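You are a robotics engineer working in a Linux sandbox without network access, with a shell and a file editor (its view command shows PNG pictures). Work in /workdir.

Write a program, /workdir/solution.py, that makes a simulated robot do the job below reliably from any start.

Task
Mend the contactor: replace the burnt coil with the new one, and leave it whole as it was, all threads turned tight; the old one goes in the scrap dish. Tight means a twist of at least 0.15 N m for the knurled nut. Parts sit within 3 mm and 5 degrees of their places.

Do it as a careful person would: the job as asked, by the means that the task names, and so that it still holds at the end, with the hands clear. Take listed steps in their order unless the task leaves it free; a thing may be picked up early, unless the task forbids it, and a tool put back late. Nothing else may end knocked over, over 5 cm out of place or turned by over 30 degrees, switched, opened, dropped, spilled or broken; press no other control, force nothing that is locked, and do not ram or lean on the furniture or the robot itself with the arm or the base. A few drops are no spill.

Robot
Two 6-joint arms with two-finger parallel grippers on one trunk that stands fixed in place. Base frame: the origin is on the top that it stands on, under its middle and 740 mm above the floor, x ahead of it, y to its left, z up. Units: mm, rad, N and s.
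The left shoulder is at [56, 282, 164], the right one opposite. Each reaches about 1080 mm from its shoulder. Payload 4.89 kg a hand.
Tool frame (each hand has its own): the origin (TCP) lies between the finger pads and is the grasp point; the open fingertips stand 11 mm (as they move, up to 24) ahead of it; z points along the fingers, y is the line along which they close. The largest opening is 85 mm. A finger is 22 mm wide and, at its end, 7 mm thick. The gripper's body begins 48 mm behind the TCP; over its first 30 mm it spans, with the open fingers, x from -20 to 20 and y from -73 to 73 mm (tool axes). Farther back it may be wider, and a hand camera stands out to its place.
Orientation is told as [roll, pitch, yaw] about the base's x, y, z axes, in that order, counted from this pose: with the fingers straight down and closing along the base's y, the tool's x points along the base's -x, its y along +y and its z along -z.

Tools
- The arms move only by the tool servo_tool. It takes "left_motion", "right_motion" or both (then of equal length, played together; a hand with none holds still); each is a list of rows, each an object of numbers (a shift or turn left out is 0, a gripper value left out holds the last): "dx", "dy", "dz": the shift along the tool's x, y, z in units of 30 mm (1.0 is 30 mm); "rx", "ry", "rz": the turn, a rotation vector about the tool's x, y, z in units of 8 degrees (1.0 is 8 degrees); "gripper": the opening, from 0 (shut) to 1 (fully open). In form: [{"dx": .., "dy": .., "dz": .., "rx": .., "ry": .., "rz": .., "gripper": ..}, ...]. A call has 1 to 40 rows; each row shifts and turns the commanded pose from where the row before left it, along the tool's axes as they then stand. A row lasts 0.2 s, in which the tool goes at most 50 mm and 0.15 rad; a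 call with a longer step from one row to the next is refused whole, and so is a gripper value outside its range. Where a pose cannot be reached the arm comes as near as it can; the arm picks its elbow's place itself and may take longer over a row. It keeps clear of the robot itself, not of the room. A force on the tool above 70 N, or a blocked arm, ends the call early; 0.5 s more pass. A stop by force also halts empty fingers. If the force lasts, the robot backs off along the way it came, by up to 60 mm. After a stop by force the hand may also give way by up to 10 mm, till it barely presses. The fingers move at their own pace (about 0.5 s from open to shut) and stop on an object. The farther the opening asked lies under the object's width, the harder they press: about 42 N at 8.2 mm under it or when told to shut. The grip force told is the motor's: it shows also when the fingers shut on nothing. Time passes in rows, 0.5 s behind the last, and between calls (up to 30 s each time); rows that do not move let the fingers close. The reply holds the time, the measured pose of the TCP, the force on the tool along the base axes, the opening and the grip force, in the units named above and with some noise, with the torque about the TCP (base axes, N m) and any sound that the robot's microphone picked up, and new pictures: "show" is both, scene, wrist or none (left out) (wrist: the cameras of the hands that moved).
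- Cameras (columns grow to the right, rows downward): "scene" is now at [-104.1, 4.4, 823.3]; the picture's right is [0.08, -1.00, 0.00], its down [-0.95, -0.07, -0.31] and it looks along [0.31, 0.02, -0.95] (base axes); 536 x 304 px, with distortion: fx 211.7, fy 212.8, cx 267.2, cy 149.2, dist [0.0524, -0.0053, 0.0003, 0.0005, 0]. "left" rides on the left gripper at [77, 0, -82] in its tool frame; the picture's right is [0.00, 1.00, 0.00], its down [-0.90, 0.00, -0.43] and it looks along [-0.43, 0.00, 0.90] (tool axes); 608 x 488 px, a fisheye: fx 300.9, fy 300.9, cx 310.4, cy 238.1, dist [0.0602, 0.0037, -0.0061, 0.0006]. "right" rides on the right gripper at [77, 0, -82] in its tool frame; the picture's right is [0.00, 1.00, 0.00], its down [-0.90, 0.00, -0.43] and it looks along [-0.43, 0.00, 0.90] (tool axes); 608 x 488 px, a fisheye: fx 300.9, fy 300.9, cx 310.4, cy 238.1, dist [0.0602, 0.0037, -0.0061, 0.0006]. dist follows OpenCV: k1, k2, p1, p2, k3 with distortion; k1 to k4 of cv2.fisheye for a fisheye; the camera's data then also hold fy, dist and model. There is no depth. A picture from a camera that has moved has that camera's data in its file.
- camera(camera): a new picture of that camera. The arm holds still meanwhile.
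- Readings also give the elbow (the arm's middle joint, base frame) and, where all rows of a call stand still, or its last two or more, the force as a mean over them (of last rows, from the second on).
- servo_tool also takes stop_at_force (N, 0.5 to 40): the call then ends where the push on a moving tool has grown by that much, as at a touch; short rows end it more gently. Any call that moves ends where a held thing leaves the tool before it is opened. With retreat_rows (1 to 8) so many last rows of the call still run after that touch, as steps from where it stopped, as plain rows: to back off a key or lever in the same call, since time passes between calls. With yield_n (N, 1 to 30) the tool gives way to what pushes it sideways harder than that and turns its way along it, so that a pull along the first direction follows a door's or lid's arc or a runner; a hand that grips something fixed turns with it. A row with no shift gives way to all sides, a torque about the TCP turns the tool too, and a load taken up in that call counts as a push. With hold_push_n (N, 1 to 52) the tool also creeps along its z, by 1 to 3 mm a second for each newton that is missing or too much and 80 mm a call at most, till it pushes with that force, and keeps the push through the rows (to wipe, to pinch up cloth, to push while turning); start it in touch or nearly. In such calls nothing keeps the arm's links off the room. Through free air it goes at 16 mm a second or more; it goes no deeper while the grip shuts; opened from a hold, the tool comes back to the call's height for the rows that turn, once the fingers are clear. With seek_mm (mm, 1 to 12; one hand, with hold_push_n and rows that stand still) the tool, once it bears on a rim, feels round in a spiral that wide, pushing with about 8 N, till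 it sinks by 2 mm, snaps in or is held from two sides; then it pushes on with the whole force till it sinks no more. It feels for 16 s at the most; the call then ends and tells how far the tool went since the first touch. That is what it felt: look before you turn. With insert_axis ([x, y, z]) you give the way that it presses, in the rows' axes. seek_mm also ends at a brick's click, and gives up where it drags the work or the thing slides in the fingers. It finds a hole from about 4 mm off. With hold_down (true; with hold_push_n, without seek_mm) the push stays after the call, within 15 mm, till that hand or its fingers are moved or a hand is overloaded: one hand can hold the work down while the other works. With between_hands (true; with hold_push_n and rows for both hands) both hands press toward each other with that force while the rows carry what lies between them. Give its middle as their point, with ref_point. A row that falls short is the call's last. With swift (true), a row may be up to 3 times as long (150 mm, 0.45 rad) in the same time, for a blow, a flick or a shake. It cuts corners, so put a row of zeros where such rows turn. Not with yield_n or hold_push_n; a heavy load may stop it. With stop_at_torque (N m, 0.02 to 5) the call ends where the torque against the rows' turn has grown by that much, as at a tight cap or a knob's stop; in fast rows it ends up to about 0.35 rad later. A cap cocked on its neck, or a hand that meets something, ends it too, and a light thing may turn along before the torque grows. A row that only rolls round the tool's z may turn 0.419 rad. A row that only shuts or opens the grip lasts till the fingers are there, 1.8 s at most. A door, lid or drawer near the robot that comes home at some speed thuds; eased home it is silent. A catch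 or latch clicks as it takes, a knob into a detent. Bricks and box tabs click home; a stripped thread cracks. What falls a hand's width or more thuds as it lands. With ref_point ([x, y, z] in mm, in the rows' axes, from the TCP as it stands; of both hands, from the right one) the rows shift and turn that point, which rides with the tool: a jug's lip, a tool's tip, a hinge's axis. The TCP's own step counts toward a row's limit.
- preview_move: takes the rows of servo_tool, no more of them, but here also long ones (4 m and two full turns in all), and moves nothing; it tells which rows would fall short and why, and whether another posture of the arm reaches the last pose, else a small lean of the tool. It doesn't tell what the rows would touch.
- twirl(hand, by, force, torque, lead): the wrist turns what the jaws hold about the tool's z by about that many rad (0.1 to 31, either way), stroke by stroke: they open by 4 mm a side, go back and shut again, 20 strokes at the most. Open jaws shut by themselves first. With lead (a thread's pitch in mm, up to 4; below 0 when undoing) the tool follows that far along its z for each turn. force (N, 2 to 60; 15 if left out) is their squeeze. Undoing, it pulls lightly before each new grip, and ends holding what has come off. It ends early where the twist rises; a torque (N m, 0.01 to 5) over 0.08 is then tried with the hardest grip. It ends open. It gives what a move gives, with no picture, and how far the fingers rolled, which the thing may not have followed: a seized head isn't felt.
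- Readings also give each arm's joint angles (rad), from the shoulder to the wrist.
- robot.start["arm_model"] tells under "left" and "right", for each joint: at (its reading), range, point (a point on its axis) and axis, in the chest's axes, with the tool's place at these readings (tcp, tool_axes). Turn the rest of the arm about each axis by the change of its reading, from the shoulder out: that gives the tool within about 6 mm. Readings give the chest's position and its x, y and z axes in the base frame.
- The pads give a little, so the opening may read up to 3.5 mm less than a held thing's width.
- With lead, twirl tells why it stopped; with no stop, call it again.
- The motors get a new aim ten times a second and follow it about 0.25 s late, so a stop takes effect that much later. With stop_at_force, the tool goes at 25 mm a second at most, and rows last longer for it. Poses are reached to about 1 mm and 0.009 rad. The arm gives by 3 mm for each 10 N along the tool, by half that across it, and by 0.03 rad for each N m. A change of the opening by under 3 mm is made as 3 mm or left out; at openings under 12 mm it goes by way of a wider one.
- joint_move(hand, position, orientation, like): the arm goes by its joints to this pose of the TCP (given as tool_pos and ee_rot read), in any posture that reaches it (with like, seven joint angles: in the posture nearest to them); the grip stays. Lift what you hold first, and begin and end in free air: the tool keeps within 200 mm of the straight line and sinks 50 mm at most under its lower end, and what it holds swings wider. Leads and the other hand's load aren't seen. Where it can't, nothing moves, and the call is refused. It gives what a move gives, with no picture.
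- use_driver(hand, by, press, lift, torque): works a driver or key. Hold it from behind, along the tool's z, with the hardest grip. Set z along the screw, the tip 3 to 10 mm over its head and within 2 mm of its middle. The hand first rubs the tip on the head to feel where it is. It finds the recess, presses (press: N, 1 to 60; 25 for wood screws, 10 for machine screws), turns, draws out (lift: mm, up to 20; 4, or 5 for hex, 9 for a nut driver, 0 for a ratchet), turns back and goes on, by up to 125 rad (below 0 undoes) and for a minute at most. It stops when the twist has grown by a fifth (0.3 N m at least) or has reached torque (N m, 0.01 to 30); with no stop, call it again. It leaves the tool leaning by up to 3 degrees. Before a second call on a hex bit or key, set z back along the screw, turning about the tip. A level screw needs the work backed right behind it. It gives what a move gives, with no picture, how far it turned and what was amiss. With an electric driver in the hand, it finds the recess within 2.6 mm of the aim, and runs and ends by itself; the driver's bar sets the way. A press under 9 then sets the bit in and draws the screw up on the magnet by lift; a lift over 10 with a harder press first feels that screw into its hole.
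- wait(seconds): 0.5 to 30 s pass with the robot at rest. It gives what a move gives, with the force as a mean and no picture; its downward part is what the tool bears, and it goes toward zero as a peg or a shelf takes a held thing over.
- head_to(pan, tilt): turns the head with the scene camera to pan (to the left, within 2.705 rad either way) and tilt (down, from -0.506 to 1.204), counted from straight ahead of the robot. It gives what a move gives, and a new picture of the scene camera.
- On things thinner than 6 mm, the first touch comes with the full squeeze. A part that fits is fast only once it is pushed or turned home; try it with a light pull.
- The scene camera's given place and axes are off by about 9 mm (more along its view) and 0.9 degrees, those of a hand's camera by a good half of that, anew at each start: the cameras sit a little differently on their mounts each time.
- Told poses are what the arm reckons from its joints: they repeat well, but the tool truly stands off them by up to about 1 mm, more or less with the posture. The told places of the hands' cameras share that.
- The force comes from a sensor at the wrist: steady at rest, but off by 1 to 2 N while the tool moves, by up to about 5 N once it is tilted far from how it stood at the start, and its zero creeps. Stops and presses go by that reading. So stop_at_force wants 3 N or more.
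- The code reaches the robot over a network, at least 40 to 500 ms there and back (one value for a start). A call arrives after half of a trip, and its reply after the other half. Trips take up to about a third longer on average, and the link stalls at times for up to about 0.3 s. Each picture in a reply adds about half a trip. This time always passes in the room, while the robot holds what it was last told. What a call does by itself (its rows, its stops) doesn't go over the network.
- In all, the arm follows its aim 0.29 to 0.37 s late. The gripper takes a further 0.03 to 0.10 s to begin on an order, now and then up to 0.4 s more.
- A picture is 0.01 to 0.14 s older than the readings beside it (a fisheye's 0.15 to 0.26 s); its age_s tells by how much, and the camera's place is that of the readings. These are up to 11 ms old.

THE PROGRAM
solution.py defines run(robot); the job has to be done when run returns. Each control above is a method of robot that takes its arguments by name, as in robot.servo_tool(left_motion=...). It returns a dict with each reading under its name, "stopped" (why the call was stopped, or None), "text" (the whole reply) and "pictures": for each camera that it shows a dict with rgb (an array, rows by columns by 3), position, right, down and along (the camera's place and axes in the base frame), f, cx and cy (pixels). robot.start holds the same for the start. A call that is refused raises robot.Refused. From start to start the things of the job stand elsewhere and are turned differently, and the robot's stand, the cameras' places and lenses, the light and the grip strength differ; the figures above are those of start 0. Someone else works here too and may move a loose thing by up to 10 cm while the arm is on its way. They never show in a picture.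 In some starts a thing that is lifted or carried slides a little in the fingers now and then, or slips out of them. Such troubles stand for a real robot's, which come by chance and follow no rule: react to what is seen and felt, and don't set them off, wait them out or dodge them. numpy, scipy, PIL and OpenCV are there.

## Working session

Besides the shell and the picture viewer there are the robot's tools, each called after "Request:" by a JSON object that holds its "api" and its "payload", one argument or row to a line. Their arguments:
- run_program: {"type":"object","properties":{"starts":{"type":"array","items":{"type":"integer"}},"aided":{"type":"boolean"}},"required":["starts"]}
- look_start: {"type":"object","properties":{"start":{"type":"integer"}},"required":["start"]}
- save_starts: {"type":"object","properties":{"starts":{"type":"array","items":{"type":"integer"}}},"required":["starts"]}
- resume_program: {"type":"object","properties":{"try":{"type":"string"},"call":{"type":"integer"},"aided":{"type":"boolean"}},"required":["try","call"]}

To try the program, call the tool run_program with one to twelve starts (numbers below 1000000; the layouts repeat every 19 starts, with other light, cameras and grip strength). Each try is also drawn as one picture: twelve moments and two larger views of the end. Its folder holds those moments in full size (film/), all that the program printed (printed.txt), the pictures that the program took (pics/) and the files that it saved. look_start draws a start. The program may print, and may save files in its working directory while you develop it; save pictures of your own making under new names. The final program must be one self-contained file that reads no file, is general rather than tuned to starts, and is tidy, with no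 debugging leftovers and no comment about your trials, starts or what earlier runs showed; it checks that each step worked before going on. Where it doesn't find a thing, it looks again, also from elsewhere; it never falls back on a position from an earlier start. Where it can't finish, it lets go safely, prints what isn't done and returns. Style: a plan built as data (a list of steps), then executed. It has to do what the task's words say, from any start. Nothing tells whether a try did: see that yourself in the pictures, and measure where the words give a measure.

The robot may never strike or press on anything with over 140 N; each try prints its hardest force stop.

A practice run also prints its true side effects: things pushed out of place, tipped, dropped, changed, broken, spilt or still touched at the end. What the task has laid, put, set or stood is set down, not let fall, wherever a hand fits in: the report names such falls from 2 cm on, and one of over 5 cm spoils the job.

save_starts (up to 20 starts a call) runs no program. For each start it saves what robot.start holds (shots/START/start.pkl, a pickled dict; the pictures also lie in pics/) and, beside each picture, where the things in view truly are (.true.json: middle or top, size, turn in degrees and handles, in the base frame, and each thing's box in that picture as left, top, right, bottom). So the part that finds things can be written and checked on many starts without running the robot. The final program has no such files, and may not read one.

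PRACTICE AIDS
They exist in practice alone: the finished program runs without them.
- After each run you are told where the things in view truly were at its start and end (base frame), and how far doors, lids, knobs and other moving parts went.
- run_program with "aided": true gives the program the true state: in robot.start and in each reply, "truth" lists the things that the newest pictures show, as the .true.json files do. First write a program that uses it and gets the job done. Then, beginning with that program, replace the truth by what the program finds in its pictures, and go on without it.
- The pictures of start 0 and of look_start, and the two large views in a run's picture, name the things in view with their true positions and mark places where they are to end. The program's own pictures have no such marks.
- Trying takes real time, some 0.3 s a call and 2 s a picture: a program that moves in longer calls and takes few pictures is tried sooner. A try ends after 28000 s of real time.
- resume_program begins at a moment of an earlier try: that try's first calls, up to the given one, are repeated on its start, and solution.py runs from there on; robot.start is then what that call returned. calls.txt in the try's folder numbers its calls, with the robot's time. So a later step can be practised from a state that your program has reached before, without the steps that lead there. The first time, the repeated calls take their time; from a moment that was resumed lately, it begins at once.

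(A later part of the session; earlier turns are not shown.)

```bash
cd /workdir && cat src/00_head.py src/15_colours.py | cut -c1-200; cat src/20_models.py
```

```text
"""Mend the contactor: take it apart, swap the burnt coil for the new one and build it up again.

Units are mm, rad and N. A pose of the tool is [x, y, z, yaw, pitch] in the base frame. A part's
frame has its origin in the middle of its foot and its y axis along the line on which it is gripped.
"""
import re
from bisect import insort
from dataclasses import dataclass, replace
from functools import cache, cached_property
from itertools import chain, islice, pairwise, product

import cv2
import numpy as np
from scipy import ndimage
from scipy.spatial import ConvexHull
from scipy.spatial.transform import Rotation

PI = np.pi
UP = np.array([0.0, 0.0, 1.0])
TOOL_DOWN = np.diag([-1.0, 1.0, -1.0])
HALF_ROUND = np.diag([-1.0, -1.0, 1.0, 1.0])
CAMERA_AT = np.array([77.0, 0.0, -82.0])
CAMERA_ALONG = np.array([-0.43, 0.0, 0.903])
FULL_OPEN = 85.0
WRIST_TURN = 2.95


class Failure(Exception):
    """Something has not gone as planned."""


# ---------------------------------------------------------------- geometry

def turn(yaw):
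    c, s = np.cos(yaw), np.sin(yaw)
    return np.array([[c, -s, 0], [s, c, 0], [0, 0, 1.0]])


def wrap(angle, period=2 * PI):
    return (angle + period / 2) % period - period / 2


def tool_axes(poses):
    poses = np.asarray(poses, float)
    return Rotation.from_euler('ZY', poses[..., 3:5]).as_matrix() @ TOOL_DOWN


def frame(position, axes=np.eye(3)):
    out = np.eye(4)
    out[:3, :3], out[:3, 3] = axes, position
    return out


def tool_frame(pose):
    return frame(pose[:3], tool_axes(pose))


def carry(place, points):
    return np.asarray(points, float) @ place[:3, :3].T + place[:3, 3]


def yaw_of(place):
    return np.arctan2(place[1, 0], place[0, 0])


def tilt_of(place):
    return np.arccos(np.clip(place[2, 2], -1, 1))


def raised(pose, by):
    return np.asarray(pose, float) + [0, 0, by, 0, 0]


def between(start, end, shift, swing):
    """Poses from start (left out) to end, at most shift and swing apart."""
    step = np.asarray(end, float) - start
    count = int(np.ceil(max(np.linalg.norm(step[:3]) / shift, np.hypot(*step[3:]) / swing, 1)))
    return start + step * np.arange(1, count + 1)[:, None] / count


def grid_points(xs, ys, zs):
    return np.array(list(product(xs, ys, zs)), float)


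def unit(vectors):
    return vectors / (np.linalg.norm(vectors, axis=-1, keepdims=True) + 1e-9)

# Each material's colours as (share, redness, blueness, brightness, and the spreads of these three).
COLOURS = {
    'mat': [(0.85, 0, 0, 0, 0.022, 0.022, 0.17), (0.1, 0.02, -0.03, -0.35, 0.035, 0.04, 0.25),
            (0.05, 0.08, 0.06, 0.35, 0.04, 0.03, 0.2)],
    'white': [(0.8, 0.22, 0.14, 0.54, 0.035, 0.035, 0.2), (0.2, 0.2, 0.11, 0.1, 0.045, 0.05, 0.28)],
    'paper': [(1, 0.22, 0.14, 0.3, 0.05, 0.05, 0.5)],
    'plate': [(1, 0.23, 0.14, 0.13, 0.035, 0.04, 0.26)],
    'dark': [(0.8, 0.22, 0.17, -0.66, 0.035, 0.04, 0.3), (0.2, 0.18, 0.12, -1.1, 0.07, 0.06, 0.4)],
    'black': [(1, 0.21, 0.13, -1.5, 0.07, 0.07, 0.7)],
    'iron': [(0.75, 0.2, 0.18, -0.7, 0.045, 0.05, 0.42), (0.25, 0.08, 0.07, -0.65, 0.05, 0.04, 0.2)],
    'metal': [(1, 0.23, 0.13, 0, 0.06, 0.06, 0.6)],
    'orange': [(0.5, 0.72, -0.4, -0.2, 0.12, 0.14, 0.3), (0.5, 0.84, -0.68, -0.04, 0.06, 0.14, 0.2)],
    'yellow': [(0.8, 0.55, -1, -0.29, 0.06, 0.22, 0.3), (0.2, 0.49, -0.62, 0.14, 0.06, 0.2, 0.28)],
    'blue': [(0.45, -0.49, 0.77, -0.55, 0.1, 0.08, 0.3), (0.35, -0.27, 0.68, -0.9, 0.15, 0.14, 0.5),
             (0.2, -0.02, 0.46, -0.8, 0.1, 0.1, 0.7)],
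    'brass': [(0.65, 0.5, -0.65, -0.6, 0.07, 0.16, 0.5), (0.35, 0.37, -0.29, -0.1, 0.1, 0.2, 0.4)],
    'brown': [(0.6, 0.44, -0.03, -0.64, 0.06, 0.06, 0.33), (0.4, 0.6, -0.22, -1, 0.08, 0.11, 0.4)],
}
MATERIALS = ['any', *COLOURS]

# ---------------------------------------------------------------- models of the things

@dataclass
class Solid:
    """A box or a cylinder of one material, perhaps with a hole along its z."""
    material: str
    place: np.ndarray
    half: np.ndarray
    hole: np.ndarray = None
    round: bool = False

    def at(self, place):
        return replace(self, place=place @ self.place)

    def grown(self, by):
        return replace(self, half=self.half + by)

    @property
    def corners(self):
        return carry(self.place, grid_points(*[(-half, half) for half in self.half]))

    def crossing(self, start, rays, half):
        """Where rays enter and leave the endless prism with these half widths."""
        if self.round:
            square = (rays[:, :2] ** 2).sum(1)
            middle = -(rays[:, :2] @ start[:2]) / square
            chord = middle ** 2 - (start[:2] @ start[:2] - half[0] ** 2) / square
            chord = np.sign(chord) * np.sqrt(np.abs(chord))
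            return middle - chord, middle + chord
        middle, chord = -start[:2] / rays[:, :2], half[:2] / np.abs(rays[:, :2])
        return (middle - chord).max(1), (middle + chord).min(1)

    def hit(self, eye, rays):
        """How far each ray runs till it meets the solid."""
        start, rays = (eye - self.place[:3, 3]) @ self.place[:3, :3], rays @ self.place[:3, :3] + 1e-12
        enter, leave = self.crossing(start, rays, self.half)
        middle, chord = -start[2] / rays[:, 2], self.half[2] / np.abs(rays[:, 2])
        enter, leave = np.maximum(enter, middle - chord), np.minimum(leave, middle + chord)
        if self.hole is not None:
            first, last = self.crossing(start, rays, self.hole)
            enter = np.where((first < enter) & (enter < last), last, enter)
        return np.where((enter < leave) & (leave > 0), np.maximum(enter, 0), np.inf)

    def distance(self, points):
        local = np.abs((points - self.place[:3, 3]) @ self.place[:3, :3])

        def outside(half):
            if self.round:
                return np.hypot(local[..., 0], local[..., 1]) - half[0]
            x, y = local[..., 0] - half[0], local[..., 1] - half[1]
            return np.hypot(np.maximum(x, 0), np.maximum(y, 0)) + np.minimum(np.maximum(x, y), 0)
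        side, end = outside(self.half), local[..., 2] - self.half[2]
        if self.hole is not None:
            side = np.maximum(side, -outside(self.hole))
        return np.hypot(np.maximum(side, 0), np.maximum(end, 0)) + np.minimum(np.maximum(side, end), 0)

    def rim(self, half, shares):
        """Points round the prism's outline, with their outward normals, and its length."""
        if self.round:
            normals = np.c_[np.cos(2 * PI * shares), np.sin(2 * PI * shares), 0 * shares]
            return half[0] * normals, normals, 2 * PI * half[0]
        corners = np.array([[1, -1], [1, 1], [-1, 1], [-1, -1], [1, -1]]) * half[:2]
        marks = np.r_[0, np.cumsum(np.abs(np.diff(corners, axis=0)).sum(1))]
        way = shares * marks[-1]
        angle = (np.searchsorted(marks, way, 'right') - 1) * PI / 2
        return (np.c_[np.interp(way, marks, corners[:, 0]), np.interp(way, marks, corners[:, 1]), 0 * way],
                np.c_[np.cos(angle), np.sin(angle), 0 * way], marks[-1])

    def skin(self, spacing):
        """Points spread over the surface, with their normals."""
        def spread(area):
            count = int(area / spacing ** 2 + 0.5)
            return (np.arange(count) + 0.5) / max(count, 1), np.arange(count) * 0.618034 % 1
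        points, normals = [], []
        for half, sign in ((self.half, 1), (self.hole, -1)):
            if half is not None:
                length = self.rim(half, np.zeros(1))[2]
                around, up = spread(2 * self.half[2] * length)
                wall, outward, _ = self.rim(half, around)
                points.append(wall + np.outer(2 * up - 1, self.half[2] * UP))
                normals.append(sign * outward)
        for sign in (-1, 1):
            face = np.c_[2 * np.transpose(spread(4 * self.half[0] * self.half[1])) - 1]
            points.append(np.c_[face, np.full(len(face), sign)] * self.half)
            normals.append(np.tile(sign * UP, (len(face), 1)))
        points, normals = carry(self.place, np.vstack(points)), np.vstack(normals) @ self.place[:3, :3].T
        real = self.distance(points) < 1e-3
        return points[real], normals[real]

    def edges(self, eye, spacing):
        """Points on the edges and on the outline as seen from the eye, with their directions."""
        def steps(length):
            count = int(length / spacing + 0.5)
            return (np.arange(count) + 0.5) / max(count, 1)
        points, directions, rise = [], [], self.half[2] * UP
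        for half in (self.half, self.hole):
            if half is None:
                continue
            rim, outward, _ = self.rim(half, steps(self.rim(half, np.zeros(1))[2]))
            for sign in (1, -1) if self.half[2] > 0.3 else (1,):
                points.append(rim + sign * rise)
                directions.append(np.cross(UP, outward))
            if self.round:
                x, y, _ = (eye - self.place[:3, 3]) @ self.place[:3, :3]
                angles = np.arctan2(y, x) + np.arccos(min(half[0] / np.hypot(x, y), 1)) * np.array([-1, 1])
                corners = self.rim(half, angles / (2 * PI))[0]
            else:
                corners = grid_points([-half[0], half[0]], [-half[1], half[1]], [0])
            line = np.outer(2 * steps(2 * self.half[2]) - 1, rise)
            points.append((corners[:, None] + line).reshape(-1, 3))
            directions.append(np.tile(UP, (len(points[-1]), 1)))
        return carry(self.place, np.vstack(points)), np.vstack(directions) @ self.place[:3, :3].T


def box(material, x, y, z, hole=None):
    """A box between bounds; a single number stands for its negative and itself."""
    low, high = np.transpose([(-v, v) if np.isscalar(v) else sorted(v) for v in (x, y, z)])
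    return Solid(material, frame((low + high) / 2), (high - low) / 2, None if hole is None else np.array(hole))


def drum(material, xy, radius, z, hole=None):
    return Solid(material, frame([*xy, np.mean(z)]), np.array([radius, radius, (z[1] - z[0]) / 2]),
                 None if hole is None else np.array([hole, hole]), True)


def bar(start, end, half, across=(1.0, 0, 0), round=False, beyond=0.0):
    """A piece of the robot between two points."""
    along = np.subtract(end, start)
    length = np.linalg.norm(along)
    side = np.cross(along, np.add(across, 1e-6))
    side /= np.linalg.norm(side)
    axes = np.c_[np.cross(side, along / length), side, along / length]
    return Solid('any', frame(np.add(start, end) / 2, axes), np.r_[half, length / 2 + beyond], None, round)


def cast(solids, eye, rays):
    """For each ray, how far it runs and the index of the solid that it meets (-1 for none)."""
    depth, index = np.full(len(rays), np.inf), np.full(len(rays), -1)
    for number, solid in enumerate(solids):
        way = solid.place[:3, 3] - eye
        clear = way @ way - solid.half @ solid.half
        near = np.flatnonzero(rays @ way > np.sqrt(clear)) if clear > 0 else np.arange(len(rays))
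        if len(near):
            run = solid.hit(eye, rays[near])
            first = run < depth[near]
            depth[near[first]], index[near[first]] = run[first], number
    return depth, index


def gaps(solids, points, enough=30.0):
    """How far each point is from the nearest of these solids, counted up to what is enough."""
    flat = points.reshape(-1, 3)
    least, low, high = np.full(len(flat), enough), flat.min(0), flat.max(0)
    for solid in solids:
        middle, reach = solid.place[:3, 3], np.abs(solid.place[:3, :3]) @ solid.half + enough
        if (middle + reach > low).all() and (middle - reach < high).all():
            near = np.flatnonzero(flat[:, 2] < middle[2] + reach[2])
            least[near] = np.minimum(least[near], solid.distance(flat[near]))
    return least.reshape(points.shape[:-1])


@dataclass
class Mark:
    """A stripe or a label on a model's -x side: a band that is redder than the plain band beside it."""
    x: float
    height: float
    plain: float
    redder: float
    least_pixels_per_mm: float


class Model:
    """The shape and the materials of a thing."""

    def __init__(self, *solids, mark=None):
        self.solids, self.mark = solids, mark
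        corners = np.vstack([solid.corners for solid in solids if solid.material != 'mat'])
        self.low, self.high = corners.min(0), corners.max(0)
        self.middle, self.size = (self.low + self.high) / 2, self.high - self.low
        self.radius = np.linalg.norm(self.size) / 2
        self.round = all(solid.round for solid in solids)

    def at(self, place):
        return [solid.at(place) for solid in self.solids]

    @cached_property
    def skin(self):
        """Points on the surface in random order, their normals and materials, and from where each is seen."""
        spacing = self.radius / 10
        pieces = [solid.skin(spacing) for solid in self.solids]
        points, normals = (np.vstack(column) for column in zip(*pieces))
        materials = np.concatenate([np.full(len(piece[0]), MATERIALS.index(solid.material))
                                    for solid, piece in zip(self.solids, pieces)])
        bare = np.min([solid.distance(points + 0.05 * normals) for solid in self.solids], 0) > 0
        order = np.random.default_rng(0).permutation(np.flatnonzero(bare))
        points, normals, materials = points[order], normals[order], materials[order]
        seen = []
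        for eye in self.middle + 6 * self.radius * DIRECTIONS:
            way = points - eye
            run = np.linalg.norm(way, axis=1)
            behind = ((way * normals).sum(1) > -0.05 * run)
            seen.append(behind | (cast(self.solids, eye, way / run[:, None])[0] > run - 0.3))
        return points, normals, materials, np.array(seen)

    @cached_property
    def hull(self):
        """The corners of the convex hull."""
        points = np.vstack([solid.edges(self.middle + 1e3, 2.0)[0] if solid.round else solid.corners
                            for solid in self.solids if solid.material != 'mat'])
        return points[ConvexHull(points).vertices]

    @cached_property
    def rests(self):
        """The directions that point up when the thing lies at rest."""
        weight = np.average([solid.place[:3, 3] for solid in self.solids], 0,
                            [solid.half.prod() for solid in self.solids])
        faces = ConvexHull(self.hull).equations
        feet = weight - (faces[:, :3] @ weight + faces[:, 3])[:, None] * faces[:, :3]
        rests = [UP]
        for up in -faces[(feet @ faces[:, :3].T + faces[:, 3]).max(1) < 0.3, :3]:
            up = np.array([np.hypot(*up[:2]), 0, up[2]]) if self.round else up
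            if (np.array(rests) @ up).max() < 0.99:
                rests.append(up)
        return np.array(rests)

    def laid(self, places, floor):
        """The same places, raised or lowered till the thing touches a level floor."""
        places = places.copy()
        places[..., 2, 3] = floor - (places[..., 2, :3] @ self.hull.T).min(-1)
        return places

    def rested(self, place, floor):
        """The nearest place in which the thing lies at rest on a level floor."""
        rests, middle = self.rests @ place[:3, :3].T, carry(place, self.middle)
        level = Rotation.align_vectors([UP], [rests[np.argmax(rests[:, 2])]])[0].as_matrix()
        return self.laid(frame(middle, level) @ frame(-middle) @ place, floor)


def spread_directions(count):
    index = np.arange(count) + 0.5
    z, angle = 1 - 2 * index / count, PI * (1 + 5 ** 0.5) * index
    return np.c_[np.sqrt(1 - z * z) * np.cos(angle), np.sqrt(1 - z * z) * np.sin(angle), z]


def coil_model(flange, winding, mark=None):
    hole = (6.55, 8.7)
    return Model(box(flange, 16.9, 19, (0, 1.9), hole), box(flange, 16.9, 19, (26.1, 28), hole),
                 box(winding, 15.7, 18.1, (1.9, 26.1), hole),
                 *[box('brass', (15.7 * s, 23 * s), (11.5 * s, 16.5 * s), (24.5, 25.9)) for s in SIGNS], mark=mark)


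def fingertip(width):
    """How far the fingertips stand ahead of the TCP."""
    return 24 - 13 * (width / FULL_OPEN) ** 2.6


def gripper_solids(width):
    """The fingers and the palm in the tool frame, as far as they hide things from the camera."""
    tip, pad = fingertip(width), width / 2
    solids = [box('any', 21, 42, (-110, -47))]
    for s in SIGNS:
        solids += [box('any', 11.5, (s * pad, s * (pad + 8)), (tip - 38, tip + 0.5)),
                   box('any', 9, (s * (pad + 7), s * (pad + 15)), (tip - 40, tip - 5)),
                   box('any', 15, (s * (pad + 2), s * (pad + 35)), (tip - 54, tip - 37)),
                   bar([0, s * (pad + 7), tip - 44], [0, s * 13, -84], (20, 7), beyond=5),
                   bar([0, s * (pad + 25), tip - 46], [0, s * (60 + width / 10), -84], (16, 9), beyond=7)]
    return solids


@cache
def gripper_points(width):
    """Points on the skin of the gripper and of its camera, in the tool frame."""
    points = [drum('any', (0, 0), 38, (-200, -85)).skin(22)[0]]
    for solid in gripper_solids(width) + [box('any', (-56, -30), 20, (-122, -78)), box('any', (40, 96), 17, (-112, -74))]:
        spacing = np.linalg.norm(solid.half) / 2.4
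        points += [solid.corners, solid.edges(UP, spacing)[0], solid.skin(1.5 * spacing)[0]]
    return np.vstack(points)


DIRECTIONS = spread_directions(120)
SIGNS = (-1, 1)
STUDS = [(-31, 19), (31, -19)]
NUT = Model(drum('dark', (0, 0), 11.75, (9.7, 17), hole=2.5), drum('dark', (0, 0), 6.3, (0, 9.7), hole=2.5))
COVER = Model(
    box('white', 40, 28, (0, 59.5), hole=(37.5, 25.5)), box('white', 40, 28, (59.5, 62)),
    box('orange', 5, 7, (62, 62.1)), box('orange', (-40.1, -40), 20, (3, 8.6)),
    *[drum('metal', (15.5 * s, y), 4.8, (62, 62.1)) for s in SIGNS for y in (-16, 0, 16)],
    *[drum('metal', xy, 4, (62, 62.1)) for xy in STUDS],
    *[box('black', (40 * s, 40.1 * s), (y - 5, y + 5), (37.2, 48)) for s in SIGNS for y in (-16, 0, 16)],
    *[box('metal', 19, (28 * s, 28.1 * s), (8, 35)) for s in SIGNS], box('metal', 37.5, 25.5, (59.3, 59.5)),
    mark=Mark(40.1, 5.8, 14, 0.07, 0.15))
ARMATURE = Model(
    box('dark', 13.9, 19.9, (23.5, 36)), box('iron', 24, 7.7, (18, 25.5)), box('iron', 5.5, 7.7, (0, 18)),
    *[box('iron', (20 * s, 24 * s), 7.7, (0, 18)) for s in SIGNS],
    *[box('metal', (13.9 * s, 20 * s), (y - 3, y + 3), (32.5, 34.8)) for s in SIGNS for y in (-13, 0, 13)])
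NEW_COIL, BURNT_COIL = coil_model('white', 'blue', Mark(15.7, 12, 18, 0.26, 0.6)), coil_model('brown', 'brown')
BASE = Model(
    box('plate', 59.7, 64.9, (0, 3.5)), box('dark', 40, 28, (3.5, 23.8), hole=(37.3, 25.3)),
    box('dark', 37.3, 25.3, (3.5, 12)), box('orange', (-40.1, -40), 20, (7.2, 14.7)),
    *[box('iron', x, 7.7, (12, 32)) for x in (5.5, (20, 24.2), (-20, -24.2))],
    *[box('brass', (18.5 * s, 23 * s), (11.5 * s, 16.5 * s), (12, 40)) for s in SIGNS],
    *[drum('metal', xy, 2.5, (12, 100)) for xy in STUDS],
    *[drum('metal', (48 * s, 53 * t), 4.3, (3.5, 3.9)) for s in SIGNS for t in SIGNS])
WHOLE = Model(*BASE.solids[:2], *BASE.solids[-4:], *COVER.at(frame([0, 0, 24])),
              *[solid for xy in STUDS for solid in NUT.at(frame([*xy, 86]))], mark=Mark(40.1, 29.8, 38, 0.07, 0.15))
DISH = Model(box('yellow', 65, 55, (4, 28), hole=(62, 52)), box('yellow', 65, 55, (0, 4)))
LEAFLET = Model(
    *[replace(bar([96 * s, 0, 0], [0, 0, 265], (2, 210)), material='paper') for s in SIGNS],
    box('mat', (-150, -102), 270, (0, 0.1)), *[box('mat', (-102, -30), (216 * s, 270 * s), (0, 0.1)) for s in SIGNS])
CAMERA_STAND = [drum('any', (0, 0), 51, (0, 62)), drum('any', (0, 0), 33, (0, 90)),
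                box('any', (-105, 69), 27, (84, 108)), bar([-8, 0, 105], [-165, 0, 800], (23, 23), round=True)]
TABLE = box('any', 2000, 2000, (-100, 0))
```

```bash
cd /workdir && cat src/25_vision.py src/30_arm.py
```

```text
# ---------------------------------------------------------------- seeing

def rigid(change):
    return frame(change[:3], Rotation.from_rotvec(change[3:6]).as_matrix())


def sample(image, pixels):
    """Values of an image between its pixels, for a table of pixels."""
    pixels = pixels.astype(np.float32)
    return cv2.remap(image, pixels[..., 0], pixels[..., 1], cv2.INTER_LINEAR, borderMode=cv2.BORDER_REPLICATE)


class View:
    """A picture of a hand camera, with what is known of the robot in it."""

    def __init__(self, picture, mount, robot_solids):
        self.rgb = picture['rgb'].astype(np.float32)
        self.height, self.width = self.rgb.shape[:2]
        self.focus, self.middle = np.array([picture['f'], picture['fy']]), np.array([picture['cx'], picture['cy']])
        self.bend = np.r_[picture['dist'][::-1], 1.0]
        self.told, self.mount, self.robot_solids = camera_frame(picture), mount, robot_solids
        self.matches = {}

    @property
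    def place(self):
        return self.told @ rigid(self.mount)

    @property
    def eye(self):
        return self.place[:3, 3]

    def to_pixels(self, local):
        radius = np.hypot(local[..., 0], local[..., 1]) + 1e-9
        angle = np.minimum(np.arctan2(radius, local[..., 2]), 1.5)
        scale = angle * np.polyval(self.bend.astype(angle.dtype), angle * angle) / radius
        return local[..., :2] * scale[..., None] * self.focus.astype(angle.dtype) + self.middle.astype(angle.dtype)

    def project(self, points):
        place = self.place
        return self.to_pixels((points - place[:3, 3]) @ place[:3, :3])

    def rays(self, pixels):
        out = (pixels - self.middle) / self.focus
        radius = np.hypot(*out.T) + 1e-9
        angles = np.linspace(0, 1.5, 300)
        angle = np.interp(radius, angles * np.polyval(self.bend, angles ** 2), angles)
        return np.c_[out * (np.sin(angle) / radius)[:, None], np.cos(angle)] @ self.place[:3, :3].T

    def inside(self, pixels):
        return ((pixels > 3).all(-1) & (pixels < [self.width - 4, self.height - 4]).all(-1)
                & (np.linalg.norm(pixels - self.middle, axis=-1) < 1.08 * self.focus[0]))

    @cached_property
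    def colours(self):
        """Redness, blueness and brightness of each pixel, counted from those of the green mat."""
        logs = np.log(cv2.GaussianBlur(self.rgb, (0, 0), 0.6) + 8)
        colours = logs @ np.array([[1, 0, 1 / 3], [-1, -1, 1 / 3], [0, 1, 1 / 3]], np.float32)
        some = colours[::4, ::4].reshape(-1, 3)
        green = (some[:, 0] + some[:, 1] < -0.2) & (some[:, :2] < -0.02).all(1) & (some[:, 1] > -0.5)
        return colours - np.median(some[green] if green.sum() > 200 else some, 0)

    def match(self, material):
        """For each pixel, the log odds that it shows this material rather than just anything."""
        if material not in self.matches:
            odds = np.full((self.height, self.width), 0.0 if material == 'any' else 0.02, np.float32)
            for share, *numbers in COLOURS.get(material, ()):
                middle, spread = np.float32(numbers[:3]), np.float32(numbers[3:])
                miss = (((self.colours - middle) / spread) ** 2).sum(-1)
                odds += share * 0.03 / spread.prod() * (1 + miss / 6) ** -4.5
            self.matches[material] = odds if material == 'any' else np.log(odds)
        return self.matches[material]

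    def trace(self, pixels, solids, mat):
        """The depth and the material of what these pixels should show."""
        solids = [s for s in solids if s.material != 'mat'] + self.robot_solids
        eye, rays = self.eye, self.rays(pixels)
        depth, index = cast(solids, eye, rays)
        materials = np.array([MATERIALS.index(s.material) for s in solids] + [0])[index]
        floor = eye[2] / np.maximum(-rays[:, 2], 1e-3)
        on_mat = (index < 0) & self.inside(pixels)
        if mat is not None:
            on_mat &= ((eye + floor[:, None] * rays)[:, :2] @ mat[:, :2].T + mat[:, 2]).max(1) < 0
        materials[on_mat] = MATERIALS.index('mat')
        return np.where(self.inside(pixels), np.minimum(depth, floor + 20), 0), materials


class Evidence:
    """What a view says for a model standing somewhere before the things that are known."""

    def __init__(self, view, model, solids, mat):
        self.view, self.model = view, model
        size = (view.width, view.height)
        columns, rows = np.meshgrid(np.arange(view.width // 4) * 4 + 1.5, np.arange(view.height // 4) * 4 + 1.5)
        depth, behind = (v.reshape(rows.shape) for v in view.trace(np.c_[columns.ravel(), rows.ravel()], solids, mat))
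        self.depth = cv2.resize(depth.astype(np.float32), size, interpolation=cv2.INTER_NEAREST)

        def region(index):
            mask = cv2.resize((behind == index).astype(np.uint8), size, interpolation=cv2.INTER_NEAREST)
            return cv2.dilate(mask, np.ones((5, 5), np.uint8)) > 0
        known = np.max([np.where(region(i), view.match(MATERIALS[i]), -9) for i in np.unique(behind)], 0)
        best = np.where(region(0), 0, 3).astype(np.float32)
        self.used = np.unique(model.skin[2])
        self.gains = []
        for material in (MATERIALS[index] for index in self.used):
            if material == 'mat':
                gain = np.clip(view.match('mat'), -3, 0) * region(MATERIALS.index('mat'))
            else:
                gain = np.clip(view.match(material) - np.maximum(known, -2), -3, best)
            self.gains.append(gain.astype(np.float32))
        self.blurred = {}

    def score(self, places, count, blur):
        """For each place, the gain summed over the model's outline, per area of its bounding circle."""
        view, model = self.view, self.model
        points, normals, materials, seen = model.skin
        blur *= view.focus[0] / np.median(np.linalg.norm(places[:, :3, 3] - view.eye, axis=1))
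        blur = 2 * int(2 ** np.round(np.log2(max(blur, 0.5)))) + 1
        if blur not in self.blurred:
            self.blurred[blur] = np.array([cv2.blur(gain, (blur, blur)) for gain in self.gains])
        share = len(points) / min(count, len(points))
        points, normals = np.float32(points[:count]), np.float32(normals[:count])
        layer = np.searchsorted(self.used, materials[:count])
        scores = []
        for some in np.array_split(np.linalg.inv(view.place) @ places, len(places) * count // 200000 + 1):
            axes, shift = np.float32(some[:, :3, :3]), np.float32(some[:, :3, 3])
            local = points @ axes.transpose(0, 2, 1) + shift[:, None]
            eyes = -(shift[:, None] @ axes)[:, 0]
            run = np.sqrt((local * local).sum(-1))
            facing = np.maximum(eyes @ normals.T - (points * normals).sum(1), 0) / run
            facing *= seen[np.argmax((eyes - model.middle) @ DIRECTIONS.T, 1), :count]
            pixels = np.rint(view.to_pixels(local)).astype(np.int32)
            column, row = np.clip(pixels[..., 0], 0, view.width - 1), np.clip(pixels[..., 1], 0, view.height - 1)
            facing *= run < self.depth[row, column] + 6
            scores.append((facing * self.blurred[blur][layer, row, column]).sum(1))
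        return np.concatenate(scores) * share / (100 * PI)


def edge_points(view, model, place, solids, mat):
    """The model's edges that the view should show: points, normals in the picture, materials on both sides."""
    eye = carry(np.linalg.inv(place), view.eye)
    spacing = np.clip(np.linalg.norm(eye) / 100, 1.2, 6)
    points, directions = (np.vstack(column) for column in zip(
        *[solid.edges(eye, spacing) for solid in model.solids if solid.material != 'mat']))
    pixels = view.project(carry(place, points))
    along = view.project(carry(place, points + 0.1 * directions)) - pixels
    length = np.linalg.norm(along, axis=1)
    normals = along[:, ::-1] * [1, -1] / (length[:, None] + 1e-9)
    run = np.linalg.norm(points - eye, axis=1)
    probes = (pixels + np.array([-1.8, -0.3, 0.3, 1.8])[:, None, None] * normals).reshape(-1, 2)
    depth, materials = (v.reshape(4, -1) for v in view.trace(probes, model.at(place) + solids, mat))
    keep = (np.abs(depth[1:3] - run).min(0) < 1 + run / 100) & (depth[1:3].min(0) > run - 2 - run / 80)
    keep &= (materials[0] == materials[1]) & (materials[2] == materials[3]) & (length * run > 0.04 * view.focus[0])
    steps = np.diff(depth[..., None] * view.rays(probes).reshape(4, -1, 3), axis=0)
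    steps /= np.linalg.norm(steps, axis=-1, keepdims=True) + 1e-9
    keep &= (materials[1] != materials[2]) | ((steps[:-1] * steps[1:]).sum(-1).min(0) < 0.97)
    return points[keep], normals[keep], materials[1:3, keep]


def match_edges(view, pixels, normals, materials, reach):
    """For each edge point, how far along its normal the picture's edge lies, and how sure that is."""
    offsets = np.arange(-2 * reach - 4, 2 * reach + 5) / 2
    line = pixels[:, None] + offsets[:, None] * normals[:, None]
    values = sample(view.rgb, line)
    slope = np.linalg.norm(values[:, 2:] - values[:, :-2], axis=-1)[:, 2:-2]
    contrast = slope / (6 + 0.06 * values.mean(-1)[:, 3:-3])
    before, peak, after = slope[:, :-2], slope[:, 1:-1], slope[:, 2:]
    sure = (contrast ** 2 / (1 + contrast ** 2))[:, 1:-1] * (peak >= before) * (peak > after)
    for side, part in zip(materials, (line[:, :-8], line[:, 8:])):
        for index in np.unique(side):
            sure[side == index] /= 1 + np.exp(-sample(view.match(MATERIALS[index]), part[side == index]) - 1)
    best = np.arange(len(sure)), np.argmax(sure * np.exp(-(offsets[4:-4] / (reach + 1)) ** 2), 1)
    bow = 2 * peak[best] - before[best] - after[best] + 1e-6
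    return offsets[4:-4][best[1]] + np.clip((after[best] - before[best]) / bow, -1, 1) / 4, sure[best]


def nudged(places, model, changes, axes):
    """Places shifted along these axes and turned round them about the model's middle."""
    turned = Rotation.from_rotvec(changes[..., 3:6] @ axes.T).as_matrix() @ places[..., :3, :3]
    out = np.zeros(turned.shape[:-2] + (4, 4))
    out[..., :3, :3], out[..., 3, 3] = turned, 1
    out[..., :3, 3] = places[..., :3, 3] + (places[..., :3, :3] - turned) @ model.middle + changes[..., :3] @ axes.T
    return out


def fit_edges(views, model, place, spread, solids, mat, reaches=(4, 3, 2), mount=None, axes=np.eye(3)):
    """Moves a model till its edges lie on the pictures'. The spread tells how far it may shift and turn.
    Returns the place and the share of its edges that were found. If a mount is given, it is fitted too."""
    spread = np.r_[spread, MOUNT_SPREAD * (mount is not None)]
    free, change, found = np.flatnonzero(spread), np.zeros(12), 0.0
    if mount is not None:
        change[6:] = mount

    def apply(values):
        change[free] = values * spread[free]
        if mount is not None:
            mount[:] = change[6:]
        return nudged(place, model, change, axes)
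    values = change[free] / spread[free]
    for reach in reaches:
        now, pairs = apply(values), []
        for view in views:
            points, normals, materials = edge_points(view, model, now, solids, mat)
            if len(points) > 5:
                pixels = view.project(carry(now, points))
                offsets, sure = match_edges(view, pixels, normals, materials, reach)
                pairs.append((view, points, normals, pixels + offsets[:, None] * normals, sure,
                              np.where(materials[0] == materials[1], 0.3, 1)))
        if not pairs:
            return place, 0.0
        sure, worth = (np.concatenate([pair[i] for pair in pairs]) for i in (4, 5))

        def misses(values):
            now = apply(values)
            return np.concatenate([((view.project(carry(now, points)) - goals) * normals).sum(1)
                                   for view, points, normals, goals, *_ in pairs])
        miss = misses(values)
        slopes = np.transpose([misses(values + 0.01 * unit) - miss for unit in np.eye(len(free))]) * 100
        step = np.zeros(len(free))
        for scale in np.geomspace(reach, reach / 3, 6):
            weighed = slopes.T * sure * worth / (1 + ((miss + slopes @ step) / scale) ** 2) ** 2
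            step = -np.linalg.solve(weighed @ slopes + np.eye(len(free)), weighed @ miss + values)
        values = values + step
        found = (sure * worth * np.exp(-((miss + slopes @ step) / 1.2) ** 2)).sum() / (worth.sum() + 10)
    return apply(values), found


def apart(places, model, limit, count):
    """The indices of the first places that each put the model somewhere else."""
    marks = places[:, None, :3, 3] + (model.middle + model.radius * 0.6 * np.eye(3)[2 * model.round:]) \
        @ places[:, :3, :3].transpose(0, 2, 1)
    left, chosen = np.arange(len(places)), []
    while len(left) and len(chosen) < count:
        chosen.append(left[0])
        left = left[np.linalg.norm(marks[left] - marks[left[0]], axis=-1).max(1) > limit]
    return chosen


def climb(evidence, places, spread, settle=None, axes=np.eye(3), count=30):
    """From the most promising of these places, climbs to those that the evidence speaks for most."""
    model, chance = evidence[0].model, np.random.default_rng(0)
    settle = settle or (lambda places: places)
    places, step = settle(places), max(spread[:3])

    def scores(places, points, blur):
        return np.mean([one.score(places, points, blur) for one in evidence], 0)
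    order = np.argsort(-scores(places, 200, step))[:3000]
    places = places[order[apart(places[order], model, 1.5 * step, count)]]
    for shrink in 0.72 ** np.arange(9):
        changes = chance.normal(size=(len(places), 32, 6)) * spread * shrink
        changes[:, 0] = 0
        tries = settle(nudged(np.repeat(places, 32, 0), model, changes.reshape(-1, 6), axes))
        score = scores(tries, 900, step * shrink / 2).reshape(-1, 32)
        order = np.argsort(-score.max(1))
        places = tries[order * 32 + score.argmax(1)[order]]
        places = places[apart(places, model, 2.5, max(int(count * shrink ** 0.6), 4))]
    return places


@dataclass
class Sighting:
    place: np.ndarray
    colours: float
    edges: float

    @property
    def score(self):
        return self.colours + 2 * self.edges


def sight(views, evidence, places, spread, solids, mat, axes=np.eye(3)):
    """Fits the edges from each of these places; the best sighting first."""
    sightings = []
    for place in places:
        place, edges = fit_edges(views, evidence[0].model, place, spread, solids, mat, axes=axes)
        colours = np.mean([one.score(place[None], 9000, 0)[0] for one in evidence])
        sightings.append(Sighting(place, colours, edges))
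    return sorted(sightings, key=lambda sighting: -sighting.score)


def mark_in_front(views, model, place, solids):
    """The place, turned half round if the pictures show the model's mark on its other side."""
    mark, vote = model.mark, 0.0
    for view, side in product(views if mark else (), SIGNS):
        bands = carry(place, [grid_points([side * mark.x], -side * np.linspace(0, 12, 21), z + np.linspace(-1.5, 1.5, 5))
                              for z in (mark.height, mark.plain)])
        way = view.eye - bands
        run, pixels = np.linalg.norm(way, axis=-1), view.project(bands)
        clarity = np.mean(side * way @ place[:3, 0] * view.focus[0] / run ** 2) - mark.least_pixels_per_mm
        depth = view.trace(pixels.reshape(-1, 2), model.at(place) + solids, None)[0]
        if clarity > 0 and np.mean(np.abs(depth - run.ravel()) < 2) > 0.8:
            marked, plain = sample(view.colours, pixels)[..., 0].mean(1)
            vote -= side * clarity * np.clip((marked - plain) / mark.redder - 1, -1, 1)
    return place @ HALF_ROUND if vote < 0 else place


def lying_places(model, middles, ups, turns):
    """Places with the model's middle at each of these points, each of these of its directions up, at all turns."""
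    axes = np.array([turn(angle) @ Rotation.align_vectors([UP], [up])[0].as_matrix()
                     for up in ups for angle in (turns if np.hypot(*up[:2]) or not model.round else turns[:1])])
    places = np.tile(np.eye(4), (len(middles), len(axes), 1, 1))
    places[..., :3, :3], places[..., :3, 3] = axes, np.asarray(middles)[:, None] - axes @ model.middle
    return places.reshape(-1, 4, 4)


def square_of_points(middle, reach, step, height):
    steps = np.arange(-(reach // step), reach // step + 1) * step
    return grid_points(middle[0] + steps, middle[1] + steps, np.atleast_1d(height))


class Mat:
    """Where the green mat has been seen."""
    CELL, CORNER = 5.0, np.array([-300.0, -700.0])

    def __init__(self):
        self.free, self.blocked = np.zeros((2, 240, 300), bool)
        self.border = None

    def add(self, view):
        cells = np.dstack([*np.indices(self.free.shape) * self.CELL, np.zeros(self.free.shape)]) + [*self.CORNER, 0]
        pixels = view.project(cells)
        self.free |= ndimage.binary_opening(view.inside(pixels) & (sample(view.match('mat'), pixels) > 0),
                                            np.ones((3, 3)))
        patches = ndimage.label(self.free)[0]
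        large = self.free & (np.bincount(patches.ravel()) > 400)[patches]
        if large.any():
            self.border = ConvexHull(cells[large][:, :2]).equations

    def block(self, middle, reach):
        low, high = (np.rint((middle + sign * reach - self.CORNER) / self.CELL).astype(int) for sign in SIGNS)
        self.blocked[low[0]:high[0], low[1]:high[1]] = True

    def covers(self, points):
        cells = np.rint((points[..., :2] - self.CORNER) / self.CELL).astype(int)
        cells = np.clip(cells, 0, np.subtract(self.free.shape, 1))
        return (self.free & ~self.blocked)[cells[..., 0], cells[..., 1]]


def camera_frame(picture):
    axes = np.transpose([picture['right'], picture['down'], picture['along']])
    return frame(picture['position'], Rotation.from_matrix(axes).as_matrix())


MOUNT_SPREAD = np.array([4, 4, 8, 0.008, 0.008, 0.008])

# ---------------------------------------------------------------- the arm

def rod_distance(points, start, end):
    """For each pose, how far its points are from the line between its start and end."""
    points, along = points - start[:, None], (end - start)[:, None]
    share = np.clip((points * along).sum(-1) / (along ** 2).sum(-1), 0, 1)
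    return np.linalg.norm(points - share[..., None] * along, axis=-1)


def rows_between(start, end, shift, swing):
    """The rows of servo_tool that lead straight from one pose to another."""
    rows = []
    for before, after in pairwise([start, *between(start, end, shift, swing)]):
        axes = tool_axes(before)
        change = np.r_[axes.T @ (after - before)[:3] / 30,
                       Rotation.from_matrix(axes.T @ tool_axes(after)).as_rotvec() / np.radians(8)]
        rows.append({key: float(value) for key, value in zip(('dx', 'dy', 'dz', 'rx', 'ry', 'rz'), change)
                     if abs(value) > 1e-9})
    return rows


class Hand:
    """One arm with its gripper: keeps track of the commanded pose and moves in straight lines."""

    def __init__(self, robot, side):
        self.robot, self.side = robot, side
        self.inward = -1 if side == 'left' else 1
        model = robot.start['arm_model'][side]
        joints = np.array(model['point'])
        self.hub = np.r_[joints[0, :2], robot.start['chest position'][2]]
        self.length = np.sqrt(np.linalg.norm(joints[5] - model['tcp']) ** 2 - 100 ** 2)
        self.offset = abs((joints[5] - joints[0]) @ model['axis'][1])
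        self.part = self.hold = None
        self.reply = robot.start
        self.aim = self.pose

    def reading(self, name):
        return np.array(self.reply[f'{self.side}_{name}'], float)

    @property
    def width(self):
        return float(self.reading('width'))

    @property
    def place(self):
        axes = Rotation.from_euler('xyz', self.reading('ee_rot')).as_matrix() @ TOOL_DOWN
        return frame(self.reading('tool_pos'), axes)

    @property
    def pose(self):
        angles, (_, pitch, yaw) = self.reading('joint angles'), self.reading('ee_rot')
        wound = self.inward * (angles[0] - angles[6])
        return np.r_[self.reading('tool_pos'), wound + wrap(yaw - wound), pitch]

    def posture(self, poses):
        """The arm at these poses: its joints' places, its heading, and its slack to the limits."""
        poses = np.atleast_2d(poses)
        along = tool_axes(poses)[:, :, 2]
        wrist = poses[:, :3] - self.length * along
        out = (wrist - self.hub)[:, :2]
        radius = np.maximum(np.hypot(*out.T), self.offset + 1)
        heading = np.arctan2(out[:, 1], out[:, 0]) - self.inward * np.arcsin(self.offset / radius)
        ahead = np.c_[np.cos(heading), np.sin(heading), 0 * heading]
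        across = self.inward * np.cross(UP, ahead)
        bend = wrist - 100 * self.inward * unit(np.cross(along, across))
        reach = np.c_[((bend - self.hub) * ahead).sum(1), bend[:, 2] - self.hub[2]]
        span = np.hypot(*reach.T)
        lift = np.arctan2(reach[:, 1], reach[:, 0]) + np.arccos(
            np.clip((425 ** 2 + span ** 2 - 392 ** 2) / (2 * 425 * span), -1, 1))
        elbow = self.hub + 425 * (np.cos(lift)[:, None] * ahead + np.sin(lift)[:, None] * UP)
        slack = np.minimum.reduce([(span - 152) * 3, 790 - span, (2.9 - lift) * 200,
                                   (WRIST_TURN - np.abs(poses[:, 3] - heading)) * 1000 + 30])
        return dict(across=across, elbow=elbow, bend=bend, wrist=wrist, heading=heading, slack=slack)

    def shoulder(self):
        """The arm's foot, shoulder and upper arm as they stand."""
        arm = self.posture(self.aim)
        across, elbow = arm['across'][0], arm['elbow'][0]
        return [drum('any', self.hub[:2], 78, (0, 230)),
                bar(self.hub, self.hub + 150 * across, (64, 64), UP, round=True, beyond=60),
                bar(self.hub + 138 * across, elbow + 138 * across, (58, 58), across, round=True, beyond=60)]

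    def clearance(self, poses, width, obstacles, load=()):
        """For each pose, the least gap between the arm (with a load) and itself or an obstacle."""
        poses = np.atleast_2d(poses)
        arm = self.posture(poses)
        across, elbow, bend, wrist = (arm[name] for name in ('across', 'elbow', 'bend', 'wrist'))
        skin = np.vstack([gripper_points(round(width)), np.reshape(load, (-1, 3))])
        skin = poses[:, None, :3] + skin @ tool_axes(poses).transpose(0, 2, 1)
        end, hub = bend - self.offset * across, self.hub + 0 * across
        forearm = np.stack([end + share * (elbow - end) for share in (0, 0.2, 0.4, 0.6)]
                           + [end - 15 * across, bend - 65 * across, bend, (bend + wrist) / 2, wrist], 1)
        own = np.minimum.reduce([rod_distance(skin[:, ::3], hub * [1, 1, 0], hub) - 84,
                                 rod_distance(skin[:, ::3], hub, hub + 160 * across) - 72,
                                 rod_distance(skin[:, ::3], hub + 138 * across, elbow + 138 * across) - 60])
        return np.minimum.reduce([arm['slack'], own.min(1), gaps(obstacles, skin).min(1),
                                  gaps(obstacles, forearm, 80.0).min(1) - 48])

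    def wound(self, pose):
        """The same pose with its yaw brought into the wrist's range."""
        pose = np.array(pose, float)
        heading = self.posture(pose)['heading'][0]
        pose[3] = heading + wrap(pose[3] - heading)
        return pose

    def reaches(self, stops, leading=0):
        """Asks the robot whether the arm can pass through these poses; so many leading ones do not count."""
        legs = [rows_between(start, end, 200, 0.8) for start, end in pairwise([self.aim, *stops])]
        try:
            text = self.robot.preview_move(**{f'{self.side}_motion': sum(legs, [])})['text']
        except self.robot.Refused:
            return False
        short = re.findall(r'\d+', ''.join(re.findall(r'fall short: ([^(]*)', text)))
        return all(int(row) <= sum(map(len, legs[:leading])) for row in short)

    def rows_to(self, pose, step=45.0):
        """Rows that lead straight from the commanded pose to this one, which they make the commanded one."""
        start, self.aim = self.aim, np.asarray(pose, float)
        rolls = np.allclose(np.delete(self.aim - start, 3), 0) and abs(start[4]) < 1e-9
        return rows_between(start, self.aim, step, 0.41 if rolls and not self.part else 0.14)

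    def play(self, rows, **options):
        """Runs the rows; returns why they were stopped, or None."""
        for first in range(0, len(rows), 40):
            self.reply = self.robot.servo_tool(**{f'{self.side}_motion': rows[first:first + 40]}, **options)
            stopped = self.reply['stopped']
            if stopped and 'left the tool' in stopped:
                raise Failure(stopped)
            if stopped:
                return stopped
        return None

    def follow(self, poses, step=45.0, width=None):
        """Moves through free air along these poses and checks that the tool has arrived."""
        rows = [row for pose in poses for row in self.rows_to(pose, step) + [{}]]
        if width is not None:
            rows[0]['gripper'] = float(width / FULL_OPEN)
        stopped = self.play(rows + [{}])
        miss = self.pose - self.aim
        if stopped or np.linalg.norm(miss[:3]) > 5 or np.abs(miss[3:]).max() > 0.06:
            raise Failure(f'the arm did not get to {np.round(self.aim, 1)} ({stopped})')

    def reset(self):
        """Makes the commanded pose known again after a call that changed it by itself."""
        self.aim = self.pose
        self.aim[4] *= abs(self.aim[4]) > 0.05
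        try:
            self.reply = self.robot.joint_move(hand=self.side, position=self.aim[:3].tolist(),
                                               orientation=[0, float(self.aim[4]), float(wrap(self.aim[3]))],
                                               like=self.reading('joint angles').tolist())
        except self.robot.Refused:
            pass

    def settle(self, pose):
        """Comes to a pose exactly, in short steps from above that each take out the last one's error."""
        for height, trust in ((4.0, 0.0), (2.0, 0.6), (0.0, 0.3)):
            goal = raised(pose, height)
            self.follow([goal], step=20)
            self.aim = goal + trust * (self.pose - goal) * [1, 1, 1, 0, 0]

    def feel_to(self, height, force=4.0, step=4.0):
        """Moves straight up or down to a height and stops at a touch; tells whether there was one."""
        if not self.play(self.rows_to(raised(self.aim, height - self.aim[2]), step), stop_at_force=force):
            return False
        self.aim = raised(self.aim, self.pose[2] - height)
        return True

    def lower(self, expected, lowest, force=4.0, step=4.0):
        """Goes down till it touches something; a touch well above the expected height is felt for twice."""
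        last = np.inf
        while self.feel_to(lowest, force, step) and expected + 3 < self.pose[2] < last - 2:
            last = self.pose[2]
        return self.pose[2] - expected

    def grip(self, width):
        self.play([{'gripper': float(min(width / FULL_OPEN, 1))}])
```

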